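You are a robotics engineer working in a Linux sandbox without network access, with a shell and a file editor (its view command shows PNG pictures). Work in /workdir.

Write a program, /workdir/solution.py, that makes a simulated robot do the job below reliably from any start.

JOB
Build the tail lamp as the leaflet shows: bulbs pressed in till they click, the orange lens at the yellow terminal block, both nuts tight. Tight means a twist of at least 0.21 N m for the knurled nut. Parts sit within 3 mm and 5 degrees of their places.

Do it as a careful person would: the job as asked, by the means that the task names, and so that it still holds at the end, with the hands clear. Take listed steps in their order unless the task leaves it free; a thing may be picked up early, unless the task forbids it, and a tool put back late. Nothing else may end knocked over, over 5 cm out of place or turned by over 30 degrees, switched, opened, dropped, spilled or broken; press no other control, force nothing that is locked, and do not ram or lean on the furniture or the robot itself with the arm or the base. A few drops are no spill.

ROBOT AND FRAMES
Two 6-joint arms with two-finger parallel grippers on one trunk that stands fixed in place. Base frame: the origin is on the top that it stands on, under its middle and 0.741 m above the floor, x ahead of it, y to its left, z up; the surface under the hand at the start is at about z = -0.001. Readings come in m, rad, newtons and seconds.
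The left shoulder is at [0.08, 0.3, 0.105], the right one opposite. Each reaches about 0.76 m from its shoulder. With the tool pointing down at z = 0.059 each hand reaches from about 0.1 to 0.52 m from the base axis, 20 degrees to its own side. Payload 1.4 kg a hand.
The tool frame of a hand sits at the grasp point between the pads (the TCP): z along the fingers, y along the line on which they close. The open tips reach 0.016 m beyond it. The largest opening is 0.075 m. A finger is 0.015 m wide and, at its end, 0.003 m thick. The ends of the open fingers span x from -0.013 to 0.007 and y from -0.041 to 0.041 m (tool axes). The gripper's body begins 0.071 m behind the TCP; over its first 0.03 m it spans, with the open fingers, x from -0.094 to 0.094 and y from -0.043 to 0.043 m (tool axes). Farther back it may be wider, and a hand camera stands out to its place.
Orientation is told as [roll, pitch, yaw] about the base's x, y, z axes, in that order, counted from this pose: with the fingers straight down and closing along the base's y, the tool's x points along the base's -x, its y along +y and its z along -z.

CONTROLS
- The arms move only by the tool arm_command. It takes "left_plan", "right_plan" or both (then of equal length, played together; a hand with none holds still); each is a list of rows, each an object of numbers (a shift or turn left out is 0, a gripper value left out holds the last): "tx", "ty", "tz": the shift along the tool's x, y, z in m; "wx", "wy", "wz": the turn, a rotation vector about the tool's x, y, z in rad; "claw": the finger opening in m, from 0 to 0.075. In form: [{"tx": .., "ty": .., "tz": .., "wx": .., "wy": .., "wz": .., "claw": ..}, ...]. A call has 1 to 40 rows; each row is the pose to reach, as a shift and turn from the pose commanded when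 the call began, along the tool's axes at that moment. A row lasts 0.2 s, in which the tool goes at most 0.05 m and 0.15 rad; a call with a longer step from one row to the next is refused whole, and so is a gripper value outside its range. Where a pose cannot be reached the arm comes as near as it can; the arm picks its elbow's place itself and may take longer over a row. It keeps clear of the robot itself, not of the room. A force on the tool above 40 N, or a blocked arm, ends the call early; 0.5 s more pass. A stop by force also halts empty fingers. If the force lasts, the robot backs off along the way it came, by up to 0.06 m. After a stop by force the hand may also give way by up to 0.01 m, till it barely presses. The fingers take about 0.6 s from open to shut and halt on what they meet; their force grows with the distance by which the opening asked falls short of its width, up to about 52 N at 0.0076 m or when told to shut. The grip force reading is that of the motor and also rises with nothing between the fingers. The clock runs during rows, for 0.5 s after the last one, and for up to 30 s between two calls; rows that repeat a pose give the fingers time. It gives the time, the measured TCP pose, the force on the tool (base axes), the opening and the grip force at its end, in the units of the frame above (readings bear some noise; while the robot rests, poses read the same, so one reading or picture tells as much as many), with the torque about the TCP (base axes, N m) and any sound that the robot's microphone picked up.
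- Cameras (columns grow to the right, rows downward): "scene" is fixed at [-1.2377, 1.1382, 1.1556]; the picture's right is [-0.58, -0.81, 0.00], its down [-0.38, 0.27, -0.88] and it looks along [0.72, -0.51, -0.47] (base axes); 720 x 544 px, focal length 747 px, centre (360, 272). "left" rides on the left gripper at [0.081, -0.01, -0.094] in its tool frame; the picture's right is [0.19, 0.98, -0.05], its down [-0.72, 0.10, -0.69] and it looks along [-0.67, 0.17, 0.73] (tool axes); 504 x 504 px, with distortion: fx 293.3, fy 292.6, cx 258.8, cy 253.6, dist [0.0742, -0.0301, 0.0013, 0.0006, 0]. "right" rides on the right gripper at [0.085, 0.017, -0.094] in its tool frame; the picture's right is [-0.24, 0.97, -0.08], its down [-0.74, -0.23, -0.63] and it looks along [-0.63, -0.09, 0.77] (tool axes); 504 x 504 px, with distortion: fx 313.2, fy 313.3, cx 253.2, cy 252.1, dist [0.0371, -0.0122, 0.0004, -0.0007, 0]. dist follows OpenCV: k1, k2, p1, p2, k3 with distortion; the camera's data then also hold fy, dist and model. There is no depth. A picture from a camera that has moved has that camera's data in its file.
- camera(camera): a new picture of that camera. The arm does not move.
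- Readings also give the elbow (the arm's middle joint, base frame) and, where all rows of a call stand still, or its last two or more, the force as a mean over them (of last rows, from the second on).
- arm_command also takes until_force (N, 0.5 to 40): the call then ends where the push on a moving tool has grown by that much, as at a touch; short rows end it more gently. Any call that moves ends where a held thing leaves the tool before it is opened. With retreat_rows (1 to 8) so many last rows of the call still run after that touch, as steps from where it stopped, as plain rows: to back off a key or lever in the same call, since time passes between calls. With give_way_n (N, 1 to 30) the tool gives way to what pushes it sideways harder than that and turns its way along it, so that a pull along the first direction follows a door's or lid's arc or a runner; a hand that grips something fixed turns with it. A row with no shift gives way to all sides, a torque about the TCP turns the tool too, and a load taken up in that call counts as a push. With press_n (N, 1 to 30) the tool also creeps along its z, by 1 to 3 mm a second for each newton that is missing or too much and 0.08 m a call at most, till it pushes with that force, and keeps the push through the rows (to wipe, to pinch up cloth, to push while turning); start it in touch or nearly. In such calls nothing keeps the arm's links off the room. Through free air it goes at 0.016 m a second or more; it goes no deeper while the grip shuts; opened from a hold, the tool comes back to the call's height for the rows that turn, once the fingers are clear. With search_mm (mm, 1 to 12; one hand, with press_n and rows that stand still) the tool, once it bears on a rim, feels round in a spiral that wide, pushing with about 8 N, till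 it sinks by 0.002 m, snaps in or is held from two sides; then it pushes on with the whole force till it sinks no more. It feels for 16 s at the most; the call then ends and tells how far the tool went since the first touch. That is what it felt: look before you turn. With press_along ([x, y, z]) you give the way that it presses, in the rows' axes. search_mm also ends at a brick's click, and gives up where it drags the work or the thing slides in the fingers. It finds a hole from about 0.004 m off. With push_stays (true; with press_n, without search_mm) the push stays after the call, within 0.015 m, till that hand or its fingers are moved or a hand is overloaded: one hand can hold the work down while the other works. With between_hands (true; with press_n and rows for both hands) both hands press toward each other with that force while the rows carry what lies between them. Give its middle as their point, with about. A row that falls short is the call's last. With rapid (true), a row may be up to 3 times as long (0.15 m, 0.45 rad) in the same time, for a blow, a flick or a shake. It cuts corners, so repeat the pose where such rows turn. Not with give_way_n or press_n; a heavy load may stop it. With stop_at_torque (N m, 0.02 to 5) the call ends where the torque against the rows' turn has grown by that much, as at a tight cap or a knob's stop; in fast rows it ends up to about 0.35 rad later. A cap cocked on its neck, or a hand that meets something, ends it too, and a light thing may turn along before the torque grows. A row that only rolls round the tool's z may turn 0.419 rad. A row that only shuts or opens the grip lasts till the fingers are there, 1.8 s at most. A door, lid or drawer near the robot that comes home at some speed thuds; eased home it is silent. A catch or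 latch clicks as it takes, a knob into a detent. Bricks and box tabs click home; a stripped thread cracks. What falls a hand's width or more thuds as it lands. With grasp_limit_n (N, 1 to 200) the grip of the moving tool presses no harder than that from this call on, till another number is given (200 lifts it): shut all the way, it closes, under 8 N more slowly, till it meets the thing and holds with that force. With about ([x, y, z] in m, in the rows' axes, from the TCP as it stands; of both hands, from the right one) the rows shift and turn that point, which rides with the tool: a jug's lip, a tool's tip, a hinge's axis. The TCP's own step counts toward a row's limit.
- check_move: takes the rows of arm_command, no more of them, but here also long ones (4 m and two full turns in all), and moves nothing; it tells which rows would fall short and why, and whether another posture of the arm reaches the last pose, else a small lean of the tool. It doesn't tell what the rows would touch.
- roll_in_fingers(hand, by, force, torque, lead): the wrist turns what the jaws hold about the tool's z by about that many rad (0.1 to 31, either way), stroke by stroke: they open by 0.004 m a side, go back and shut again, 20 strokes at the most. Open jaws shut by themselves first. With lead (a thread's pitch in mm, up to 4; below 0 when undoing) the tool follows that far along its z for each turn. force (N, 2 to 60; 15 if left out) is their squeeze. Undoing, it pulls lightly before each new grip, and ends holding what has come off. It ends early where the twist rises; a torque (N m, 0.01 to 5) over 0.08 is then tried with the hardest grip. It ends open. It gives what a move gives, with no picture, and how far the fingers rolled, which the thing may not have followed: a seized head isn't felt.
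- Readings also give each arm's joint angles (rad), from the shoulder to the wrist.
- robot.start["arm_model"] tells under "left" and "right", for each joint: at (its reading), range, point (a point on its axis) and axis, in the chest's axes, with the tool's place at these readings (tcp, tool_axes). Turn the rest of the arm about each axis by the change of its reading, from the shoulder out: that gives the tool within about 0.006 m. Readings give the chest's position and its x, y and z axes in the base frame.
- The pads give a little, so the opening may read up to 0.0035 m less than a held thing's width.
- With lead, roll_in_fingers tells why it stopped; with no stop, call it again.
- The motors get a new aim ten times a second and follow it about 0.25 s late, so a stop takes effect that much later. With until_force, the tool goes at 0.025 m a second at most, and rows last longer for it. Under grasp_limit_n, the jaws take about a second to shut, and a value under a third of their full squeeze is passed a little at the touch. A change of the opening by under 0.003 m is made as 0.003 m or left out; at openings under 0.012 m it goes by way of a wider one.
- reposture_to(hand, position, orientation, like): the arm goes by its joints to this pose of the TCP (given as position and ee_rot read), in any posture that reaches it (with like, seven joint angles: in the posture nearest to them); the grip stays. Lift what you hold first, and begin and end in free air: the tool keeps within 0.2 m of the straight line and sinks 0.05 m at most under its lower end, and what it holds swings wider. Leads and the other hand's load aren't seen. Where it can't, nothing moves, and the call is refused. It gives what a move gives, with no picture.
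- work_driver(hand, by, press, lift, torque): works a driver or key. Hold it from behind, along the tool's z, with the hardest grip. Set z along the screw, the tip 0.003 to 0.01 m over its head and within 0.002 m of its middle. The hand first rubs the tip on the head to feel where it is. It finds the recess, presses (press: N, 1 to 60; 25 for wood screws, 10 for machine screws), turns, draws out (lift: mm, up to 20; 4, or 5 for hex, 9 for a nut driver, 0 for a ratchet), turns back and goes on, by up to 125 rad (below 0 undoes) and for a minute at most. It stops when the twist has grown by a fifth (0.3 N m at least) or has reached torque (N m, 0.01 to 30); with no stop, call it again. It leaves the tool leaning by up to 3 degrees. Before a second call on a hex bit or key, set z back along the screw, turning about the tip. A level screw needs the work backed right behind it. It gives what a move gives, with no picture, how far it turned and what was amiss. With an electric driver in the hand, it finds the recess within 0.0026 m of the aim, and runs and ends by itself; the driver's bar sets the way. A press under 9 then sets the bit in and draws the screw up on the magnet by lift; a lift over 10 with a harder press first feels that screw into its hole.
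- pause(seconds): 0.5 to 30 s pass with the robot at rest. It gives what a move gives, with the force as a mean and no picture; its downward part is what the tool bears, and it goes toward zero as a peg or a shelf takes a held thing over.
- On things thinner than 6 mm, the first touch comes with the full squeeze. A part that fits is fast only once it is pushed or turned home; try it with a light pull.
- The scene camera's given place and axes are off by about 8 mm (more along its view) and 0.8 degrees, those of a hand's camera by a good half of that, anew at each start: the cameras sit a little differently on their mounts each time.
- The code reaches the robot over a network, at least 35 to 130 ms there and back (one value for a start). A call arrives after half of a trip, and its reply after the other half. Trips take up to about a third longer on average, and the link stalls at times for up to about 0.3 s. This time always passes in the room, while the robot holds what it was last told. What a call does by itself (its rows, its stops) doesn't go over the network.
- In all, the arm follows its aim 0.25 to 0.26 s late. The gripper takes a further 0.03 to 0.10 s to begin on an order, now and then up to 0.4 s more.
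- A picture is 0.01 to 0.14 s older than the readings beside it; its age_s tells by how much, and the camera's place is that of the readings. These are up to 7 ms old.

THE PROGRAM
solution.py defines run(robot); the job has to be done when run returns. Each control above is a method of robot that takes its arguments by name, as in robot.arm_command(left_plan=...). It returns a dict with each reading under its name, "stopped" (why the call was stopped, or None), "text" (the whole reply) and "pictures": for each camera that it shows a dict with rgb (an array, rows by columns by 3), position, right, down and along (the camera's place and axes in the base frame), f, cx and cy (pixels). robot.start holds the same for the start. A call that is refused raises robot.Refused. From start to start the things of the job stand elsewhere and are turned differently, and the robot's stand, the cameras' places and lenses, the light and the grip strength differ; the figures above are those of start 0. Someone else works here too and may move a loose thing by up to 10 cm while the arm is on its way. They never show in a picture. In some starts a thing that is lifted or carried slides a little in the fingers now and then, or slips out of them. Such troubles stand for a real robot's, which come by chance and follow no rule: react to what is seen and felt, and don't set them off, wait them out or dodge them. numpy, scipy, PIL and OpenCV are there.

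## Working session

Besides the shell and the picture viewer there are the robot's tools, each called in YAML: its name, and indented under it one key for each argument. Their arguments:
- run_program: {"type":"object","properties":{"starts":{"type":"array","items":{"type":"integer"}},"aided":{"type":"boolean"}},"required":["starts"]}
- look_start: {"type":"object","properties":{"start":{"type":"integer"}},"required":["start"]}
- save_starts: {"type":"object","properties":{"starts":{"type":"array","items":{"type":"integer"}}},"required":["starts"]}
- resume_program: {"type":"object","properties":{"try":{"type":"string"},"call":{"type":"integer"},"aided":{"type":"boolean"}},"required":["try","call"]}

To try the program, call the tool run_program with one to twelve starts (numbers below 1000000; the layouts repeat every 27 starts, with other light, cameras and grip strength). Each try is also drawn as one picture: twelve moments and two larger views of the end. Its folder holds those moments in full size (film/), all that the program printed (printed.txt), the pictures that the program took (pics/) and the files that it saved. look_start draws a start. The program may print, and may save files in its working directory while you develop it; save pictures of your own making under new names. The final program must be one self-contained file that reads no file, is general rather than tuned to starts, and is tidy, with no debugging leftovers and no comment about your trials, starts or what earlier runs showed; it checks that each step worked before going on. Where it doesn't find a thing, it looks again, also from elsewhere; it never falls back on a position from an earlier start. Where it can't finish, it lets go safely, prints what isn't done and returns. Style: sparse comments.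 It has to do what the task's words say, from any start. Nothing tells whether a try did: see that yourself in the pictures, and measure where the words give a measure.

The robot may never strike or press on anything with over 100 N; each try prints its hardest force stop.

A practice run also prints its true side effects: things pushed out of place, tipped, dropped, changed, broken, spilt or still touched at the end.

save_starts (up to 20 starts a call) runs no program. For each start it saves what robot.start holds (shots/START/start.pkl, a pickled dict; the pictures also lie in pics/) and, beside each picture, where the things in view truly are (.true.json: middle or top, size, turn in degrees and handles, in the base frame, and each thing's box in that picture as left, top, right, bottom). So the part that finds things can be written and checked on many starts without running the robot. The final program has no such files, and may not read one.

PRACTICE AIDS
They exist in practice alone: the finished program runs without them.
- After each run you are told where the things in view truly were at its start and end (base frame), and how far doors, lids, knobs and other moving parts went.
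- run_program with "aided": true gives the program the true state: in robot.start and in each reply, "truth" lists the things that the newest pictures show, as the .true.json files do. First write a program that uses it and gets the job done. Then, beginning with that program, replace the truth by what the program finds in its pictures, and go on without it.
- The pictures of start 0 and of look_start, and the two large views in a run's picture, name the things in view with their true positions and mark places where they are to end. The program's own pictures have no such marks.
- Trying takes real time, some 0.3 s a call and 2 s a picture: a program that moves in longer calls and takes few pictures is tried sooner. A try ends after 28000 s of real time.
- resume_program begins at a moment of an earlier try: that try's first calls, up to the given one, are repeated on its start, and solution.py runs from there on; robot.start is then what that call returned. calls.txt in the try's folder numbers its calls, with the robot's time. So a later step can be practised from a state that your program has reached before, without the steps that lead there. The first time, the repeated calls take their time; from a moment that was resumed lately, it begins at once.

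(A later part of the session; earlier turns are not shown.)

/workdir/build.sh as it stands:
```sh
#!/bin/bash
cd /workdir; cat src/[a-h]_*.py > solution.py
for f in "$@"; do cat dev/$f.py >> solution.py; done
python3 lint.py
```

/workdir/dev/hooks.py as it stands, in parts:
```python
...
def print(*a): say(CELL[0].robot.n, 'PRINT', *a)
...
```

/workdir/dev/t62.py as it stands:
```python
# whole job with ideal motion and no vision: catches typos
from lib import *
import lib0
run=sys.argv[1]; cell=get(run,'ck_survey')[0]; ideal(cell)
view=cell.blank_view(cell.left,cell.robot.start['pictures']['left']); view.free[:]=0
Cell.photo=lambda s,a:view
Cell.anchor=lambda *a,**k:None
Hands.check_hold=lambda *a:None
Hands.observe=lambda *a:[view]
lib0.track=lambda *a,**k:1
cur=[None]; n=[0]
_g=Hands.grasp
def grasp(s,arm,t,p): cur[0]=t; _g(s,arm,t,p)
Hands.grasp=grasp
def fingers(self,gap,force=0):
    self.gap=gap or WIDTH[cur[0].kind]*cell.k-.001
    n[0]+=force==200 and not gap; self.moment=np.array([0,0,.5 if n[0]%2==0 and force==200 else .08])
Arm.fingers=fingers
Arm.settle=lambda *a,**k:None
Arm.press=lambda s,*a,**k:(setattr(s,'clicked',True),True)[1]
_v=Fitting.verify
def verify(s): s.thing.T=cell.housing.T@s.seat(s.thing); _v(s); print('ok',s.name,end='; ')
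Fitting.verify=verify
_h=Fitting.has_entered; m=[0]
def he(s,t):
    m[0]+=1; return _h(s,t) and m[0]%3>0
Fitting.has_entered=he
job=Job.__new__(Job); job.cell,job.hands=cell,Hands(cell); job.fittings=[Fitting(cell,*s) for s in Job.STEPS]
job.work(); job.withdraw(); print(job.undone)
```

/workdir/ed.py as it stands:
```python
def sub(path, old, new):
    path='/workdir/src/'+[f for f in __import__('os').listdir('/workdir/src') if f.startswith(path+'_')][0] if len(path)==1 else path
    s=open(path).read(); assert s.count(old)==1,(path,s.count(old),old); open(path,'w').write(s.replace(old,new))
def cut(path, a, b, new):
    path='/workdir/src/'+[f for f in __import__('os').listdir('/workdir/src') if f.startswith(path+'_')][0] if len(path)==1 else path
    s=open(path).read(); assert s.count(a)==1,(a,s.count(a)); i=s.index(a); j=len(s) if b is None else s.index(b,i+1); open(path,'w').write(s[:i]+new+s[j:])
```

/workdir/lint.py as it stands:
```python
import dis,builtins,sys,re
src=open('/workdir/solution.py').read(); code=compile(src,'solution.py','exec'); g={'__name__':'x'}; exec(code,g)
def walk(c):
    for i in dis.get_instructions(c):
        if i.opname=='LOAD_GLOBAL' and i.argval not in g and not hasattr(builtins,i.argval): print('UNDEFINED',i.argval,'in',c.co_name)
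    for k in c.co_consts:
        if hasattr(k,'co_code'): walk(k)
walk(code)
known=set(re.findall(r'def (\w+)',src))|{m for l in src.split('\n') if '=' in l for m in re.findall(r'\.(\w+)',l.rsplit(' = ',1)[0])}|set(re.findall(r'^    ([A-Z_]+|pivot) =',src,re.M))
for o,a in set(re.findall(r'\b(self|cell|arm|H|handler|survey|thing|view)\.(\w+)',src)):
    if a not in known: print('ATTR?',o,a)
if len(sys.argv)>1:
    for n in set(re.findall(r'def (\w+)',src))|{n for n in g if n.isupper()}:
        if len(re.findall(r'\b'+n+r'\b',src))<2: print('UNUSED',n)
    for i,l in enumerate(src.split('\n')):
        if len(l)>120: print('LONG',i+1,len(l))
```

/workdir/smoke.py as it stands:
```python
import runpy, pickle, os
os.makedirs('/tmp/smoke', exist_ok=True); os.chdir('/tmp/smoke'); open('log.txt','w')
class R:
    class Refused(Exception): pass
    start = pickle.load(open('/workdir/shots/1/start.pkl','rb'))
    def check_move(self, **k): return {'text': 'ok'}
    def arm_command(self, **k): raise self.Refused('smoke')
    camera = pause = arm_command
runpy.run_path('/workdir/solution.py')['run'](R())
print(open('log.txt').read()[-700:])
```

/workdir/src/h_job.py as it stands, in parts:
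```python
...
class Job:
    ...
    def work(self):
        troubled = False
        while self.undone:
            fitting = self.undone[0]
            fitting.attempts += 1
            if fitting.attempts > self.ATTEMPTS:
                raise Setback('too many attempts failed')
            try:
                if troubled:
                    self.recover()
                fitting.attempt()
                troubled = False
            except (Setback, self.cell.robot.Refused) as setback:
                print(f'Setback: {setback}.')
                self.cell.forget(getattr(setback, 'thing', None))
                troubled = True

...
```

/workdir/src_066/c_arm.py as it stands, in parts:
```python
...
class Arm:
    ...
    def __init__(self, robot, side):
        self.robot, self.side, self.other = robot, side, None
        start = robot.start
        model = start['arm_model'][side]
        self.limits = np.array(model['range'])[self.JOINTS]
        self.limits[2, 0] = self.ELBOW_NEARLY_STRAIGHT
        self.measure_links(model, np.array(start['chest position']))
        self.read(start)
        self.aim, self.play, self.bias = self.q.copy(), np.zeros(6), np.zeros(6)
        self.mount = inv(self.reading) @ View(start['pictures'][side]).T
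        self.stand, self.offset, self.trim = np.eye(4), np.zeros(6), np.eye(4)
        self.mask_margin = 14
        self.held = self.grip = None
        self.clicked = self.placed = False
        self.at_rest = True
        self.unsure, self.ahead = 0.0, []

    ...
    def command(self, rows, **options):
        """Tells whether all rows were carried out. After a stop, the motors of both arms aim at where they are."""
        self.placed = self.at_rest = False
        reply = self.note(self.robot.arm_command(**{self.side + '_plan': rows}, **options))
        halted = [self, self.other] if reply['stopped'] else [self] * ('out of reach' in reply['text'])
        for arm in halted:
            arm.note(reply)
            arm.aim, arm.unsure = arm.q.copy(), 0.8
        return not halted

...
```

```bash
cd /workdir; cat src/e_cell.py
```

```text
# ---------------------------------------------------------------- the two arms among the things

def bearing(azimuth, tilt):
    return np.array([np.cos(azimuth) * np.sin(tilt), np.sin(azimuth) * np.sin(tilt), np.cos(tilt)])


class Cell:
    """Where things are, and how to move and look without touching them."""
    BLIND_FLOOR = 0.09

    def __init__(self, robot):
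        self.robot = robot
        self.left, self.right = self.arms = Arm(robot, 'left'), Arm(robot, 'right')
        self.left.other, self.right.other = self.right, self.left
        self.k = MM
        self.things = []
        self.housing = self.board = self.leaflet = None
        self.floor = self.BLIND_FLOOR
        self.racks, self.last_seen, self.failed_grips = {}, {}, []

    @property
    def table(self):
        return self.board.at(-BOARD * Z)[2]

    def ground(self, P):
        """The height of the table, the board or the lamp's plates under each of the points."""
        heights = np.full(len(P), self.table)
        for thing in [self.board] + self.stack:
            slab = thing.shape[thing is self.board]
            over = (np.abs(thing.local(P)[:, :2]) < slab.half).all(1)
            heights[over] = thing.at(slab.z[1] * Z)[2]
        return heights

    def add(self, kind, T, name=None):
        self.things.append(Thing(kind, T, self.k, name))
        return self.things[-1]

    def forget(self, thing):
        if thing:
            self.last_seen[thing.name] = thing.T
            self.things = [other for other in self.things if other is not thing]

    def loaded_balls(self, arm, q, gap):
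        centres, radii = arm.balls(q, gap)
        if arm.held is None:
            return centres, radii
        load = LOAD_BALLS[arm.held.kind] * self.k
        held = put(arm.grip, load[:, :3])
        sway = 0.1 * norm(held - PAD, axis=1)
        return np.concatenate([centres, put(arm.tool_at(q), held)], -2), np.r_[radii, load[:, 3] + sway]

    def clearance(self, arm, q, gap, ignore=(), floor=None, loaded=True):
        """The least room round the arm for each of the postures q; room round the robot itself counts less."""
        centres, radii = self.loaded_balls(arm, q, gap) if loaded else arm.balls(q, gap)
        room = (centres[..., 2] - radii)[:, radii < 0.04].min(1) - (self.floor if floor is None else floor)
        for thing in self.things:
            if thing is not arm.held and thing not in ignore:
                near = norm(centres - thing.pivot, axis=-1) < thing.reach + 0.07
                gaps = np.full(near.shape, 0.07)
                gaps[near] = thing.distance(centres[near])
                room = np.minimum(room, (gaps - radii).min(1))
        frames, hand = arm.links(q), radii < 0.04
        upper = put(frames[1], arm.points[1:3])
        as_read = put(frames[5] @ arm.home @ inv(arm.tool_at(q)), centres[:, hand])
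        own = to_segment(as_read, upper[:, :1], upper[:, 1:]) - 0.046
        foot = to_segment(as_read, arm.base, arm.base + 0.1 * Z) - 0.065
        mast = to_segment(centres, 0 * Z, Z) - 0.065
        room = np.min([room, (np.minimum(own, foot) - radii[hand]).min(1), (mast - radii).min(1)], 0)
        theirs, their_radii = arm.other.claimed()
        mine, its = ((r > 0.005) | (np.arange(len(r)) % 3 == 0) for r in (radii, their_radii))
        apart = norm(centres[:, mine, None] - theirs[its], axis=-1) - radii[mine, None] - their_radii[its]
        return np.minimum(room, apart.min((1, 2)) - 0.02)

    def route(self, arm, goal, gap):
        """A clear way in joint space, over raised waypoints if need be."""
        floor = min(self.floor, arm.tool[2, 3] - 0.03, arm.tool_at(goal)[2, 3] - 0.03)
        ends = self.clearance(arm, np.array([arm.q, goal]), gap, floor=floor)

        def raised(q, by):
            return arm.feasible(arm.joints_for(shifted(arm.tool_at(q), by * Z)), 0.03)

        def detours():
            yield []
            for up, down in ((0.02, 0), (0, 0.02), (0.04, 0), (0, 0.04), (0.04, 0.02), (0.05, 0.05), (0.08, 0.08),
                             (0.13, 0.13)):
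                yield [raised(arm.q, up), raised(goal, down)]
            for _ in range(60):
                middle = (arm.q + goal) / 2 + RNG.normal(size=6) * 0.35
                yield [raised(arm.q, RNG.uniform(0, 0.06)), raised(middle, 0.05), raised(goal, RNG.uniform(0, 0.06))]

        best, refusals = (-0.008, None), 0
        for via in detours():
            stops = [arm.q] + via + [goal]
            way = np.vstack([np.linspace(a, b, int(np.abs(b - a).max() / 0.04) + 2) for a, b in zip(stops, stops[1:])])
            gone = np.r_[0, np.cumsum(np.abs(np.diff(way, axis=0)).max(1))]
            wanted = np.minimum(0.014, np.minimum(ends[0] + 0.05 * gone, ends[1] + 0.05 * (gone[-1] - gone)) - 0.002)
            spare = (self.clearance(arm, way, gap, floor=floor) - wanted).min()
            if spare > best[0]:
                if arm.allows(way[1:]):
                    best = (spare, way)
                else:
                    refusals += 1
            if best[0] >= 0 or refusals > 3:
                break
        return best[1]

    def travel(self, arm, goals, gap=None):
        """Goes to the first of the postures that a clear way leads to, and returns its index."""
        arm.trim = np.eye(4)
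        goals = list(enumerate(np.reshape(goals, (-1, 6))))
        for index, goal in goals[:6] + goals[10::10]:
            way = self.route(arm, goal, max(arm.gap, gap or 0))
            if way is not None:
                arm.bias = arm.burden(goal)
                if not arm.follow(way, 0.12 if arm.held else 0.17, claw=gap):
                    raise Setback(f'the {arm.side} arm was stopped on its way')
                return index
        raise Setback(f'the {arm.side} arm has no clear way')

    def park(self, arm):
        side = np.sign(arm.base[1])
        headings = side * np.array([0.9, 0.6, 1.2]) if arm is self.left else np.array([0.2, 0, -0.3])
        R = about(Z, headings)
        goals = arm.joints_for(pose(arm.base + R @ [0.25, 0, 0.13], R @ FINGERS_DOWN))
        if np.abs(goals - arm.q).max(1).min() > 0.1:
            self.travel(arm, goals)

    def blank_view(self, arm, picture):
        view = View(picture)
        view.arm, view.q, view.gap = arm, arm.q + arm.play, arm.gap
        view.T = arm.tool @ arm.mount
        for hull in hand_hulls(arm.gap):
            view.blank(put(arm.tool, hull), arm.mask_margin)
        return view

    def snapshot(self, arm):
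        for each in self.arms:
            each.rest()
        return self.blank_view(arm, self.robot.camera(camera=arm.side)['pictures'][arm.side])

    def photo(self, arm):
        """A picture in which what the other arm may hide is left out, too."""
        view, other = self.snapshot(arm), arm.other
        for hull in hand_hulls(other.gap):
            view.blank(put(other.tool, hull), 4)
        for centre, r in zip(*other.balls(other.q, other.gap)):
            if r > 0.011:
                view.blank(centre + r * circle(0 * Z, 1)[1] @ swing(Z, centre - view.eye).T, 1)
        return view

    def vantages(self, arm, points, toward, distance, loose=0.3, ignore=()):
        """Postures from which the camera sees the points from about that side and distance, the best first."""
        points = np.reshape(points, (-1, 3))
        target, n = points.mean(0), 7000
        sides = unit(unit(toward) + RNG.normal(size=(n, 3)) * RNG.uniform(0.05, 0.9, (n, 1)))
        stretch, off = RNG.normal(size=n) * 0.2, RNG.normal(size=(n, 3)) * [0.2, 0.15, 0]
        rays = unit([0, -0.36, 1] + off)
        cameras = pose(target + sides * distance * np.exp(stretch)[:, None],
                       turn(sides * RNG.uniform(-np.pi, np.pi, (n, 1))) @ swing(rays, -sides))
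        q = arm.joints_for(cameras @ inv(arm.mount))
        cost = (between(sides, toward) / loose) ** 2 + (stretch / 0.2) ** 2 + (norm(off, axis=1) / 0.3) ** 2
        cost += 0.3 * ((q - arm.q) ** 2).sum(1)
        keep = np.flatnonzero(arm.leeway(q) > 0.08)
        frame = self.blank_view(arm, self.robot.start['pictures'][arm.side])
        roomy = cv2.erode(frame.free, np.ones((21, 21), np.uint8))
        cost[keep] += 12 * (1 - roomy[frame.cells(frame.lens(put(inv(cameras[keep]), points)))].mean(1))
        keep, chosen = keep[np.argsort(cost[keep])], []
        for first in range(0, len(keep), 60):
            batch = keep[first:first + 60]
            chosen += list(batch[self.clearance(arm, q[batch], arm.gap) > 0.014])
            if len(chosen) > 40:
                break
        blockers = [thing for thing in self.things if thing not in ignore]
        centres, radii = arm.other.claimed()
        for i in chosen[:60]:
            frame.T = cameras[i]
            past_arm = (to_segment(centres, frame.eye, points[:, None]) > radii).all(1)
            cost[i] += 8 * (1 - (past_arm & unhidden(frame, points, blockers)).mean())
        found = q[sorted(chosen[:60], key=lambda i: cost[i])]
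        if len(found) < 4 and distance < 0.36:
            aside = bearing(RNG.uniform(0, 2 * np.pi), 1.2) + unit(toward)
            return np.vstack([found, self.vantages(arm, points, aside, 1.15 * distance, loose, ignore)])
        return found

    def look(self, arm, points, toward=Z, distance=0.2, **options):
        self.travel(arm, self.vantages(arm, points, toward, distance, **options))
        return self.photo(arm)

    def camera_doubt(self, view, joints=np.eye(6) * 0.002 ** 2):
        J = view.arm.jacobian(view.q, view.eye)
        return J @ joints @ J.T + spread(0.3 * MM, 0.3 * MM, 0.001, 0.001)

    @property
    def lamp(self):
        return [thing for thing in self.things if self.housing in (thing, thing.carrier)]

    @property
    def stack(self):
        return [part for part in self.lamp if part.kind in ('housing', *PLATES)]

    def anchor(self, views, loose={}):
        """Fits the cameras, the lamp and the loose things, which are given with their doubts, to the pictures."""
        doubts = {view: self.camera_doubt(view) * (0.02 if view.arm.placed else 1) for view in views}
        for part in self.lamp:
            part.relative, doubts[part] = part.seat, spread(0.3 * MM, 0.1 * MM, 0.001, 0.002)
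        fit([self.board, *self.lamp, *loose], views, self.things, {**doubts, **loose}, (4, 3, 2, 1.5))
        share, count = joint_support(self.lamp, views, self.things)
        if share < 0.42 and count > 120 and self.find_lamp(views, max(share + 0.2, 0.5)):
            fit([self.board, *self.lamp, *loose], views, self.things, {**doubts, **loose}, (4, 3, 2, 1.5))
        for view in views:
            arm = view.arm
            arm.trim, arm.placed = view.T @ inv(arm.tool @ arm.mount) @ arm.trim, True

    def find_lamp(self, views, enough):
        """Looks for the lamp round about its place, and tells whether it has been shifted."""
        housing, top, results = self.housing, self.stack[-1], []
        below, places = inv(top.T) @ housing.T, top.at(grid(*[range(-110, 111, 5)] * 2, (0,)))
        turns = about(Z, np.radians(range(-45, 46, 3))) @ top.T[:3, :3]
        for T in best_of(scan(top, places, turns, views, [], 4, tile=0.15), 6):
            housing.T = T @ below
            fit(self.lamp, views, self.things, {housing: spread(0.005, 0, 0, 0.04)}, (7, 5, 3, 2))
            share, count = joint_support(self.lamp, views, self.things)
            if share > enough and count > 100:
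                results.append((share, housing.T))
        housing.T = housing.seat = best_of(results + [(0, housing.seat)], 1)[0]
        return bool(results)

    def register(self, view, landmarks, doubt):
        """Finds the camera's pose from the landmarks in its picture."""
        start, results = view.T, []
        for M in [np.eye(4)] + likely_motions(landmarks, [view], landmarks, doubt, view.eye):
            view.T = inv(M) @ start
            fit(landmarks, [view], self.things, {view: 4 * doubt})
            share, count = joint_support(landmarks, [view], self.things)
            results.append(((share - 0.25) * count, view.T))
        view.T = best_of(results, 1)[0]


class Calibration:
    """Finds the housing and its board and, from views of them, the errors of the joints and camera mounts."""
    OFFSETS = [0.003, 0.012, 0.012, 0.04, 0.035, 0.045]
    STAND = [0.01, 0.005, 0.003, 0.006, 0.018, 0.015]
    MOUNT = np.diag([0.003, 0.003, 0.006, 0.007, 0.007, 0.007]) ** 2

    def __init__(self, cell):
        self.cell, self.views, self.sightings = cell, [], []
        self.mounts = {}
        for arm in cell.arms:
            R = np.kron(np.eye(2), arm.mount[:3, :3])
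            self.mounts[arm] = (arm.mount, R @ self.MOUNT @ R.T)
        self.x = np.zeros(41)

    def run(self):
        cell = self.cell
        self.find_housing()
        for arm in cell.arms:
            home = np.arctan2(*(arm.base - cell.housing.pivot)[1::-1])
            cell.park(arm.other)
            for azimuth, tilt, distance, x, y in self.tour(arm):
                spots = cell.housing.pivot + [x, y, 0] + np.outer([-0.09, 0, 0.09], cell.housing.T[:3, 0])
                self.sight(cell.look(arm, spots, bearing(home + azimuth, tilt), distance))
            arm.mask_margin = 2
            if cell.board is None:
                self.find_board()
            self.refine()
        for arm in cell.arms:
            if sum(view.arm is arm for view, *_ in self.sightings) < 5:
                raise Setback(f'the {arm.side} arm could not be calibrated')

    def tour(self, arm):
        if arm is self.cell.left:
            return [(0, 0.4, 0.25, 0, 0), (1.3, 0.5, 0.25, 0, 0), (-1.3, 0.4, 0.27, 0, 0.03), (0.5, 0.8, 0.2, 0.04, 0),
                    (0.6, 0.4, 0.3, 0.08, 0.14), (-1.5, 0.8, 0.2, 0, 0), (1.8, 0.8, 0.22, 0, 0.05),
                    (0, 0, 0.18, 0, -0.03), (2.0, 0.4, 0.27, 0.06, 0.15), (-0.7, 0.5, 0.28, 0.05, 0.12)]
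        return [(0, 0.5, 0.27, 0, 0), (0.8, 0.7, 0.26, 0, 0), (-0.8, 0.7, 0.26, 0.02, 0), (0, 1.0, 0.3, 0.03, 0),
                (0, 0.3, 0.2, 0, -0.06), (0.6, 1.0, 0.22, 0, -0.03), (-0.7, 1.0, 0.22, 0.02, -0.03),
                (0.1, 0.75, 0.36, 0.04, -0.03), (-1.4, 0.4, 0.24, 0.03, -0.05), (1.4, 0.4, 0.24, 0.03, -0.05)]

    def find_housing(self):
        cell = self.cell
        housing = Thing('housing', np.eye(4), MM)
        for x, y in ((0.26, 0.17), (0.3, 0.3), (0.28, 0.05), (0.38, 0.17), (0.25, 0.42), (0.2, 0.15)):
            view = cell.look(cell.left, grid((x - 0.05, x + 0.05), (y - 0.15, y, y + 0.15), (0.02,)), Z, 0.3)
            places = grid(x + np.arange(-0.12, 0.12, 0.005), y + np.arange(-0.14, 0.14, 0.005), (0.003,))
            guesses = scan(housing, places, about(Z, np.radians(range(-130, -49, 4))), [view], [], 4, tile=0.3)
            doubt, starts = spread(0.008, 0.018, 0.04, 0.03), []
            for housing.T in best_of(guesses, 8):
                starts += [M @ housing.T for M in likely_motions([housing], [view], [], doubt, housing.pivot, count=2)]
            if best_fit(housing, starts, [view], [], doubt) > 0.6 and support(housing, [view], [])[1] > 120:
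                cell.housing = housing
                cell.things.append(housing)
                self.origin = pose(housing.T[:3, 3], about(Z, np.arctan2(housing.T[1, 0], housing.T[0, 0])))
                cell.leaflet = cell.add('leaflet', self.origin @ pose([0.05, 0.235, -0.01], about(X, LEAFLET_LEAN)))
                self.views.append(view)
                self.record(view)
                return self.solve()
        raise Setback('the housing was not found')

    def find_board(self):
        cell = self.cell
        views = [view for view, *_ in self.sightings]
        board, mat, guesses = Thing('board', cell.housing.T, cell.k), SHAPES['board'][0], []
        places = cell.housing.at(grid(np.arange(-130, -10, 4), np.arange(0, 120, 4), (0,)))
        for yaw in np.radians(np.arange(-9, 10, 3)):
            poses, scores = pose(places, about(Z, yaw) @ cell.housing.T[:3, :3]), 0
            inner, outer = (put(poses, (mat.P + d * mat.N)[::3] * cell.k) for d in (-6, 6))
            for view in views:
                a, b = (greenness(view.image[view.cells(view.project(P))]) for P in (inner, outer))
                scores = scores + (np.clip(a - b, -0.2, 0.2) * view.sees(outer) * view.sees(inner)).sum(1)
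            guesses.append((scores.max(), poses[scores.argmax()]))
        board.T = max(guesses, key=lambda guess: guess[0])[1]
        for view in self.views:
            view.T = view.arm.tool_at(view.q) @ view.arm.mount
        doubts = {board: spread(0.005, 0, 0, 0.03), **dict.fromkeys(self.views, spread(0.003, 0.003, 0.012, 0.012))}
        fit([cell.housing, board], self.views, cell.things, doubts, (9, 7, 5, 3, 2))
        if support(board, views, cell.things)[0] < 0.4:
            raise Setback('the board was not found')
        cell.board = board
        cell.things.append(board)

    @property
    def landmarks(self):
        return [thing for thing in (self.cell.housing, self.cell.board) if thing]

    def sight(self, view):
        self.views.append(view)
        q = view.q + view.arm.sag(view.q)
        poses = np.array([self.seen_from_housing(x, view.arm, q) for x in self.x + 1e-5 * np.eye(len(self.x))])
        poses[:, :3, 3] *= self.cell.k
        J = twist_of(self.cell.housing.T @ poses @ inv(view.T), view.eye).T / 1e-5
        doubt = 2 * J @ self.covariance @ J.T + 4 * self.cell.camera_doubt(view)
        self.cell.register(view, self.landmarks, doubt)
        self.record(view)
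        self.solve()

    def record(self, view):
        cell = self.cell
        share, count = support(cell.housing, [view], cell.things)
        if share < 0.55 or count < (30 if cell.board else 80):
            return
        left = fit(self.landmarks, [view], cell.things, {view: spread(0.02, 0.02, 0.1, 0.1)}, (2, 1.5))[view]
        relative = inv(cell.housing.T) @ view.T
        relative[:3, 3] /= cell.k
        doubt = left + cell.camera_doubt(view, np.eye(6) * 0.0012 ** 2)
        self.sightings.append((view, view.q + view.arm.sag(view.q), relative, inv(np.linalg.cholesky(doubt))))

    def unpack(self, x):
        housing = twist(np.r_[x[:3], 0, 0, x[3]], self.origin[:3, 3]) @ self.origin
        return housing, MM * (1 + x[4]), dict(zip(self.cell.arms, x[5:].reshape(2, 3, 6)))

    def chain(self, arm, errors):
        mount = self.mounts[arm][0]
        return twist(errors[0], arm.base), errors[1], twist(errors[2], mount[:3, 3]) @ mount

    def seen_from_housing(self, x, arm, q):
        housing, k, errors = self.unpack(x)
        stand, offset, mount = self.chain(arm, errors[arm])
        relative = inv(housing) @ stand @ arm.forward(q + offset) @ mount
        relative[:3, 3] /= k
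        return relative

    def misfit(self, x):
        housing, k, errors = self.unpack(x)
        terms = [x[:4] / 0.1, [(housing[2, 3] - 0.004) / 0.015, x[4] / 0.05]]
        for arm, error in errors.items():
            stand, offset, mount = self.chain(arm, error)
            terms += [error[0] / self.STAND, error[1] / self.OFFSETS,
                      np.linalg.solve(np.linalg.cholesky(self.mounts[arm][1]), error[2])]
            own = [sighting[1:] for sighting in self.sightings if sighting[0].arm is arm]
            if own:
                q, relative, white = map(np.array, zip(*own))
                relative[:, :3, 3] *= k
                seen, expected = housing @ relative, stand @ arm.forward(q + offset) @ mount
                miss = np.einsum('nij,nj->ni', white, np.c_[(seen - expected)[:, :3, 3], turn_of(seen @ inv(expected))])
                terms.append((miss / (1 + (miss ** 2).sum(1, keepdims=True) / 25) ** 0.35).ravel())
        return np.concatenate(terms)

    def solve(self):
        cell = self.cell
        result = least_squares(self.misfit, self.x, x_scale=0.01, max_nfev=25, ftol=1e-4)
        self.x, self.covariance = result.x, inv(result.jac.T @ result.jac)
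        housing, k, errors = self.unpack(self.x)
        if cell.board:
            relative = inv(cell.housing.T) @ cell.board.T
            cell.board.T, cell.board.k = housing @ pose(relative[:3, 3] * k / cell.k, relative[:3, :3]), k
        cell.housing.T, cell.housing.k, cell.k = housing, k, k
        for arm in cell.arms:
            arm.stand, arm.offset, arm.mount = self.chain(arm, errors[arm])

    def refine(self):
        cell = self.cell
        for _ in range(2):
            for view in self.views:
                view.T = view.arm.tool_at(view.q) @ view.arm.mount
            doubts = {view: spread(0.005, 0.005, 0.02, 0.02) for view in self.views}
            fit(self.landmarks, self.views, cell.things, {cell.board: spread(0.003, 0, 0, 0.01), **doubts})
            self.sightings = []
            for view in self.views:
                self.record(view)
            self.solve()
```

```bash
cd /workdir; grep -l "^EXC" runs/0[4-6]*/log.txt; export OMP_NUM_THREADS=1; ./build.sh dbg hooks r_p5; python3 smoke.py 2>&1 | tail -3; (cd dev; timeout 500 python3 t62.py 039_start179 2>&1 | tail -5); ./build.sh; python3 lint.py x; cp -r src src_069; grep -n "say(\|snap(\|open(\|pickle\|truth" solution.py; tail -c 200 solution.py; python3 -c "import solution"
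```

```text
runs/048_start199/log.txt
runs/049_start199/log.txt
runs/050_start199/log.txt
runs/051_start199/log.txt
runs/057_start244/log.txt
runs/058_start244/log.txt
runs/059_start244/log.txt
6 PRINT Not fitted: reflector, bulb, bulb, bulb, gasket, orange lens, red lens, white lens, bezel, nut, nut.
cpu 0 rss 121

ok reflector; ok bulb; ok bulb; ok bulb; ok gasket; ok orange lens; ok red lens; ok white lens; ok bezel; ok nut; ok nut; []

        print(f'Stopped: {reason}.')
    job.withdraw()
    missing = ', '.join(fitting.name for fitting in job.undone)
    print(f'Not fitted: {missing}.' if missing else 'The tail lamp is built.')
```

```bash
cd /workdir; for f in $(grep -l "^EXC" runs/0[4-6]*/log.txt); do echo $f; grep -A40 "^EXC" $f | grep -E "^[A-Za-z_.]*(Error|Setback|Lost|Refused)" | cut -c1-200; done
```

```text
runs/048_start199/log.txt
runs/049_start199/log.txt
ValueError: min() iterable argument is empty
runs/050_start199/log.txt
runs/051_start199/log.txt
runs/057_start244/log.txt
runs/058_start244/log.txt
TypeError: Hands.resting_places() missing 1 required positional argument: 'thing'
runs/059_start244/log.txt
IndexError: list index out of range
```

run_program:
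  starts: [271,273,277,281,283,285,296,297]

```text
start 271: the program ran to its end; ended at 1257 s after 865 calls; force stops 0; side effects: none; picture: runs/069_start271/film.png
truly, at the start (base frame, m): lamp housing middle [0.233, 0.138, 0.031], turned -88.0 degrees; reflector plate middle [0.252, -0.292, 0.014], turned -88.0 degrees; cork gasket middle [0.325, -0.292, 0.015], turned 91.0 degrees; lamp bezel middle [0.403, -0.288, 0.013], turned 92.0 degrees; orange lens middle [0.349, 0.03, 0.016], turned -134.0 degrees; red lens middle [0.361, 0.23, 0.016], turned -75.0 degrees; white lens middle [0.324, 0.12, 0.016], turned -130.0 degrees; push-in bulb middle [0.247, 0.33, 0.021], turned -164.0 degrees; push-in bulb middle [0.305, 0.332, 0.021], turned -61.0 degrees; push-in bulb middle [0.407, 0.308, 0.012], turned 116.0 degrees; knurled nut middle [0.323, 0.371, 0.01], turned 153.0 degrees; knurled nut middle [0.383, 0.404, 0.01], turned -7.0 degrees; plate board middle [0.323, -0.29, 0.003], turned -88.0 degrees; lamp board middle [0.309, 0.215, 0.002], turned -88.0 degrees; tail lamp leaflet middle [0.602, -0.009, 0.126], turned -89.0 degrees
truly, at the end (base frame, m): lamp housing middle [0.233, 0.139, 0.031], turned -88.0 degrees; reflector plate middle [0.241, 0.14, 0.029], turned 92.0 degrees; cork gasket middle [0.241, 0.139, 0.034], turned 92.0 degrees; lamp bezel middle [0.242, 0.139, 0.042], turned 92.0 degrees; orange lens middle [0.24, 0.198, 0.046], turned -111.0 degrees; red lens middle [0.242, 0.139, 0.046], turned -128.0 degrees; white lens middle [0.243, 0.079, 0.046], turned -177.0 degrees; knurled nut middle [0.239, 0.258, 0.055], turned 151.0 degrees; knurled nut middle [0.245, 0.02, 0.055], turned 31.0 degrees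; plate board middle [0.323, -0.29, 0.003], turned -88.0 degrees; lamp board middle [0.309, 0.215, 0.002], turned -88.0 degrees; tail lamp leaflet middle [0.602, -0.009, 0.126], turned -89.0 degrees
The tail lamp is built.

start 273: the program ran to its end; ended at 1386 s after 917 calls; force stops 0; side effects: none; picture: runs/069_start273/film.png
truly, at the start (base frame, m): lamp housing middle [0.206, 0.182, 0.028], turned -90.0 degrees; reflector plate middle [0.201, -0.254, 0.014], turned -90.0 degrees; cork gasket middle [0.285, -0.254, 0.015], turned 90.0 degrees; lamp bezel middle [0.365, -0.254, 0.013], turned 90.0 degrees; orange lens middle [0.323, 0.121, 0.015], turned 26.0 degrees; red lens middle [0.402, 0.272, 0.015], turned -96.0 degrees; white lens middle [0.33, 0.197, 0.015], turned -55.0 degrees; push-in bulb middle [0.309, 0.36, 0.011], turned 83.0 degrees; push-in bulb middle [0.393, 0.322, 0.011], turned 6.0 degrees; knurled nut middle [0.401, 0.381, 0.009], turned -54.0 degrees; lamp board middle [0.278, 0.251, 0.002], turned -90.0 degrees; plate board middle [0.278, -0.254, 0.003], turned -90.0 degrees; tail lamp leaflet middle [0.567, 0.04, 0.126], turned -88.0 degrees
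truly, at the end (base frame, m): lamp housing middle [0.206, 0.183, 0.028], turned -90.0 degrees; cork gasket middle [0.213, 0.183, 0.032], turned 90.0 degrees; lamp bezel middle [0.214, 0.182, 0.038], turned 90.0 degrees; orange lens middle [0.214, 0.238, 0.043], turned 63.0 degrees; red lens middle [0.214, 0.183, 0.043], turned -156.0 degrees; white lens middle [0.214, 0.127, 0.043], turned -123.0 degrees; knurled nut middle [0.214, 0.072, 0.05], turned 132.0 degrees; plate board middle [0.278, -0.254, 0.003], turned -90.0 degrees; lamp board middle [0.278, 0.251, 0.002], turned -90.0 degrees; tail lamp leaflet middle [0.567, 0.04, 0.126], turned -88.0 degrees
Setback: the left arm has no clear way.
The tail lamp is built.

start 277: the program ran to its end; ended at 1548 s after 1016 calls; force stops 0; side effects: none; picture: runs/069_start277/film.png
truly, at the start (base frame, m): lamp housing middle [0.25, 0.168, 0.026], turned -91.0 degrees; reflector plate middle [0.234, -0.27, 0.012], turned -91.0 degrees; cork gasket middle [0.316, -0.272, 0.013], turned 89.0 degrees; lamp bezel middle [0.399, -0.273, 0.011], turned -90.0 degrees; orange lens middle [0.335, 0.045, 0.013], turned 32.0 degrees; red lens middle [0.456, 0.286, 0.01], turned -131.0 degrees; white lens middle [0.343, 0.171, 0.013], turned 56.0 degrees; push-in bulb middle [0.322, 0.337, 0.017], turned 26.0 degrees; push-in bulb middle [0.36, 0.302, 0.01], turned -25.0 degrees; knurled nut middle [0.403, 0.439, 0.001], turned 44.0 degrees; lamp board middle [0.32, 0.233, 0.001], turned -91.0 degrees; plate board middle [0.311, -0.272, 0.001], turned -91.0 degrees; tail lamp leaflet middle [0.611, 0.089, 0.125], turned -91.0 degrees
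truly, at the end (base frame, m): lamp housing middle [0.251, 0.169, 0.026], turned -91.0 degrees; cork gasket middle [0.258, 0.169, 0.029], turned 89.0 degrees; lamp bezel middle [0.258, 0.169, 0.036], turned -91.0 degrees; orange lens middle [0.258, 0.222, 0.04], turned 53.0 degrees; red lens middle [0.258, 0.169, 0.04], turned 154.0 degrees; white lens middle [0.257, 0.116, 0.04], turned 14.0 degrees; knurled nut middle [0.256, 0.063, 0.047], turned -116.0 degrees; plate board middle [0.311, -0.272, 0.001], turned -91.0 degrees; lamp board middle [0.321, 0.233, 0.001], turned -91.0 degrees; tail lamp leaflet middle [0.611, 0.089, 0.125], turned -91.0 degrees
Setback: the left arm was stopped on its way.
The tail lamp is built.

start 281: the program ran to its end; ended at 1407 s after 974 calls; force stops 0; side effects: none; picture: runs/069_start281/film.png
truly, at the start (base frame, m): lamp housing middle [0.245, 0.147, 0.037], turned -91.0 degrees; reflector plate middle [0.24, -0.283, 0.019], turned -91.0 degrees; cork gasket middle [0.319, -0.286, 0.02], turned 89.0 degrees; lamp bezel middle [0.4, -0.286, 0.018], turned 89.0 degrees; orange lens middle [0.45, 0.263, 0.022], turned -64.0 degrees; red lens middle [0.375, 0.069, 0.022], turned -72.0 degrees; white lens middle [0.385, 0.136, 0.022], turned -15.0 degrees; push-in bulb middle [0.281, 0.377, 0.018], turned -20.0 degrees; push-in bulb middle [0.307, 0.315, 0.018], turned -29.0 degrees; push-in bulb middle [0.414, 0.343, 0.018], turned 106.0 degrees; knurled nut middle [0.224, 0.404, 0.016], turned 90.0 degrees; knurled nut middle [0.33, 0.394, 0.016], turned -97.0 degrees; plate board middle [0.315, -0.285, 0.008], turned -91.0 degrees; lamp board middle [0.324, 0.22, 0.008], turned -91.0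 degrees; tail lamp leaflet middle [0.61, -0.019, 0.131], turned -90.0 degrees
truly, at the end (base frame, m): lamp housing middle [0.245, 0.147, 0.037], turned -91.0 degrees; reflector plate middle [0.253, 0.147, 0.035], turned -91.0 degrees; cork gasket middle [0.254, 0.147, 0.04], turned 89.0 degrees; lamp bezel middle [0.254, 0.146, 0.048], turned 89.0 degrees; orange lens middle [0.254, 0.207, 0.052], turned -70.0 degrees; red lens middle [0.255, 0.147, 0.052], turned -75.0 degrees; white lens middle [0.253, 0.087, 0.052], turned -55.0 degrees; knurled nut middle [0.252, 0.027, 0.06], turned -51.0 degrees; knurled nut middle [0.256, 0.266, 0.06], turned 96.0 degrees; plate board middle [0.315, -0.285, 0.008], turned -91.0 degrees; lamp board middle [0.325, 0.22, 0.008], turned -91.0 degrees; tail lamp leaflet middle [0.61, -0.019, 0.131], turned -90.0 degrees
Setback: the bulb is no longer where it was seen.
The tail lamp is built.

start 283: the program ran to its end; ended at 1602 s after 1119 calls; force stops 0; side effects: none; picture: runs/069_start283/film.png
truly, at the start (base frame, m): lamp housing middle [0.255, 0.155, 0.03], turned -87.0 degrees; reflector plate middle [0.283, -0.275, 0.012], turned -87.0 degrees; cork gasket middle [0.362, -0.27, 0.013], turned 93.0 degrees; lamp bezel middle [0.44, -0.266, 0.011], turned 91.0 degrees; orange lens middle [0.343, 0.187, 0.016], turned 5.0 degrees; red lens middle [0.387, 0.084, 0.016], turned -134.0 degrees; white lens middle [0.43, 0.241, 0.016], turned -173.0 degrees; push-in bulb middle [0.299, 0.328, 0.011], turned -71.0 degrees; push-in bulb middle [0.321, 0.394, 0.011], turned -71.0 degrees; push-in bulb middle [0.362, 0.307, 0.011], turned 15.0 degrees; knurled nut middle [0.242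, 0.425, 0.009], turned -170.0 degrees; knurled nut middle [0.42, 0.42, 0.009], turned -134.0 degrees; plate board middle [0.357, -0.271, 0.001], turned -87.0 degrees; lamp board middle [0.329, 0.234, 0.001], turned -87.0 degrees; tail lamp leaflet middle [0.632, 0.05, 0.125], turned -87.0 degrees
truly, at the end (base frame, m): lamp housing middle [0.255, 0.155, 0.03], turned -87.0 degrees; reflector plate middle [0.263, 0.156, 0.028], turned -87.0 degrees; cork gasket middle [0.263, 0.155, 0.034], turned 93.0 degrees; lamp bezel middle [0.263, 0.154, 0.041], turned 93.0 degrees; orange lens middle [0.26, 0.215, 0.045], turned 33.0 degrees; red lens middle [0.262, 0.155, 0.045], turned -144.0 degrees; white lens middle [0.266, 0.096, 0.045], turned 112.0 degrees; knurled nut middle [0.257, 0.275, 0.054], turned -26.0 degrees; knurled nut middle [0.27, 0.036, 0.054], turned -148.0 degrees; plate board middle [0.357, -0.271, 0.001], turned -87.0 degrees; lamp board middle [0.329, 0.234, 0.001], turned -87.0 degrees; tail lamp leaflet middle [0.632, 0.05, 0.125], turned -87.0 degrees
Setback: the bulb is no longer where it was seen.
Setback: the bulb is no longer where it was seen.
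Setback: the bulb is no longer where it was seen.
Setback: the nut is no longer where it was seen.
The tail lamp is built.

start 285: the program ran to its end; ended at 1397 s after 920 calls; force stops 0; side effects: none; picture: runs/069_start285/film.png
truly, at the start (base frame, m): lamp housing middle [0.267, 0.124, 0.03], turned -93.0 degrees; reflector plate middle [0.24, -0.311, 0.015], turned -93.0 degrees; cork gasket middle [0.319, -0.317, 0.016], turned -93.0 degrees; lamp bezel middle [0.422, -0.317, 0.014], turned 72.0 degrees; orange lens middle [0.391, 0.106, 0.017], turned 176.0 degrees; white lens middle [0.425, 0.214, 0.017], turned 166.0 degrees; push-in bulb middle [0.294, 0.3, 0.021], turned -63.0 degrees; push-in bulb middle [0.348, 0.262, 0.012], turned 48.0 degrees; push-in bulb middle [0.525, 0.231, 0.005], turned -178.0 degrees; knurled nut middle [0.269, 0.37, 0.011], turned -152.0 degrees; knurled nut middle [0.355, 0.343, 0.011], turned -133.0 degrees; plate board middle [0.315, -0.315, 0.004], turned -93.0 degrees; lamp board middle [0.342, 0.189, 0.003], turned -93.0 degrees; tail lamp leaflet middle [0.62, -0.046, 0.128], turned -93.0 degrees; pickup cab middle [0.269, -0.255, -0.211], turned -93.0 degrees; engine hood middle [0.257, 0.331, -0.225], turned -93.0 degrees
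truly, at the end (base frame, m): lamp housing middle [0.267, 0.124, 0.03], turned -93.0 degrees; reflector plate middle [0.275, 0.124, 0.028], turned 87.0 degrees; cork gasket middle [0.274, 0.123, 0.033], turned -93.0 degrees; lamp bezel middle [0.276, 0.123, 0.04], turned 87.0 degrees; white lens middle [0.272, 0.068, 0.044], turned 106.0 degrees; knurled nut middle [0.269, 0.014, 0.052], turned -119.0 degrees; plate board middle [0.315, -0.315, 0.004], turned -93.0 degrees; pickup cab middle [0.269, -0.255, -0.211], turned -93.0 degrees; lamp board middle [0.343, 0.189, 0.003], turned -93.0 degrees; tail lamp leaflet middle [0.62, -0.046, 0.128], turned -93.0 degrees; load bed middle [0.263, -0.362, -0.22], turned -93.0 degrees; cab roof middle [0.228, -0.151, -0.235], turned -93.0 degrees; engine hood middle [0.257, 0.331, -0.225], turned -93.0 degrees; model oil drum middle [0.232, -0.072, -0.225], turned -93.0 degrees; pickup board middle [0.351, -0.032, -0.243], turned -93.0 degrees
The tail lamp is built.

start 296: the program ran to its end; ended at 1496 s after 947 calls; force stops 0; side effects: none; picture: runs/069_start296/film.png
truly, at the start (base frame, m): lamp housing middle [0.272, 0.146, 0.027], turned -93.0 degrees; reflector plate middle [0.237, -0.29, 0.012], turned -93.0 degrees; cork gasket middle [0.325, -0.293, 0.013], turned 90.0 degrees; lamp bezel middle [0.407, -0.3, 0.012], turned 87.0 degrees; orange lens middle [0.375, 0.154, 0.014], turned -170.0 degrees; red lens middle [0.458, 0.22, 0.014], turned 37.0 degrees; white lens middle [0.359, 0.067, 0.014], turned -75.0 degrees; push-in bulb middle [0.295, 0.343, 0.018], turned -124.0 degrees; push-in bulb middle [0.331, 0.32, 0.018], turned -71.0 degrees; push-in bulb middle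 [0.411, 0.271, 0.01], turned 90.0 degrees; knurled nut middle [0.333, 0.375, 0.008], turned -42.0 degrees; knurled nut middle [0.432, 0.386, 0.008], turned 51.0 degrees; plate board middle [0.317, -0.295, 0.002], turned -93.0 degrees; lamp board middle [0.347, 0.21, 0.001], turned -93.0 degrees; tail lamp leaflet middle [0.623, -0.039, 0.125], turned -92.0 degrees
truly, at the end (base frame, m): lamp housing middle [0.272, 0.146, 0.027], turned -93.0 degrees; reflector plate middle [0.279, 0.145, 0.026], turned -94.0 degrees; cork gasket middle [0.279, 0.145, 0.031], turned 87.0 degrees; lamp bezel middle [0.28, 0.145, 0.037], turned 87.0 degrees; red lens middle [0.279, 0.144, 0.042], turned -20.0 degrees; white lens middle [0.276, 0.09, 0.042], turned -94.0 degrees; knurled nut middle [0.273, 0.037, 0.049], turned 87.0 degrees; plate board middle [0.319, -0.296, 0.002], turned -93.0 degrees; lamp board middle [0.347, 0.21, 0.001], turned -93.0 degrees; tail lamp leaflet middle [0.623, -0.039, 0.125], turned -92.0 degrees
Setback: the bezel was stuck where it lay.
Setback: the nut is no longer where it was seen.
The tail lamp is built.

start 297: the program ran to its end; ended at 1386 s after 907 calls; force stops 0; side effects: none; picture: runs/069_start297/film.png
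truly, at the start (base frame, m): lamp housing middle [0.231, 0.126, 0.036], turned -94.0 degrees; reflector plate middle [0.201, -0.305, 0.018], turned -94.0 degrees; cork gasket middle [0.28, -0.315, 0.019], turned 88.0 degrees; lamp bezel middle [0.356, -0.3, 0.017], turned 86.0 degrees; orange lens middle [0.421, 0.2, 0.022], turned 96.0 degrees; white lens middle [0.358, 0.045, 0.022], turned 167.0 degrees; push-in bulb middle [0.263, 0.311, 0.026], turned -37.0 degrees; push-in bulb middle [0.32, 0.307, 0.026], turned -68.0 degrees; push-in bulb middle [0.424, 0.324, 0.018], turned 144.0 degrees; knurled nut middle [0.298, 0.392, 0.016], turned 63.0 degrees; knurled nut middle [0.426, 0.388, 0.016], turned 52.0 degrees; lamp board middle [0.311, 0.193, 0.008], turned -94.0 degrees; plate board middle [0.274, -0.311, 0.008], turned -94.0 degrees; tail lamp leaflet middle [0.594, 0.015, 0.132], turned -94.0 degrees
truly, at the end (base frame, m): lamp housing middle [0.231, 0.126, 0.036], turned -94.0 degrees; reflector plate middle [0.24, 0.126, 0.034], turned -94.0 degrees; cork gasket middle [0.239, 0.125, 0.039], turned -95.0 degrees; lamp bezel middle [0.239, 0.125, 0.046], turned 86.0 degrees; orange lens middle [0.243, 0.183, 0.051], turned 75.0 degrees; red lens middle [0.239, 0.125, 0.051], turned -119.0 degrees; white lens middle [0.234, 0.067, 0.051], turned 140.0 degrees; knurled nut middle [0.248, 0.241, 0.059], turned -164.0 degrees; knurled nut middle [0.23, 0.01, 0.059], turned 48.0 degrees; plate board middle [0.274, -0.311, 0.008], turned -94.0 degrees; lamp board middle [0.311, 0.193, 0.008], turned -94.0 degrees; tail lamp leaflet middle [0.594, 0.015, 0.132], turned -94.0 degrees
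The tail lamp is built.
```

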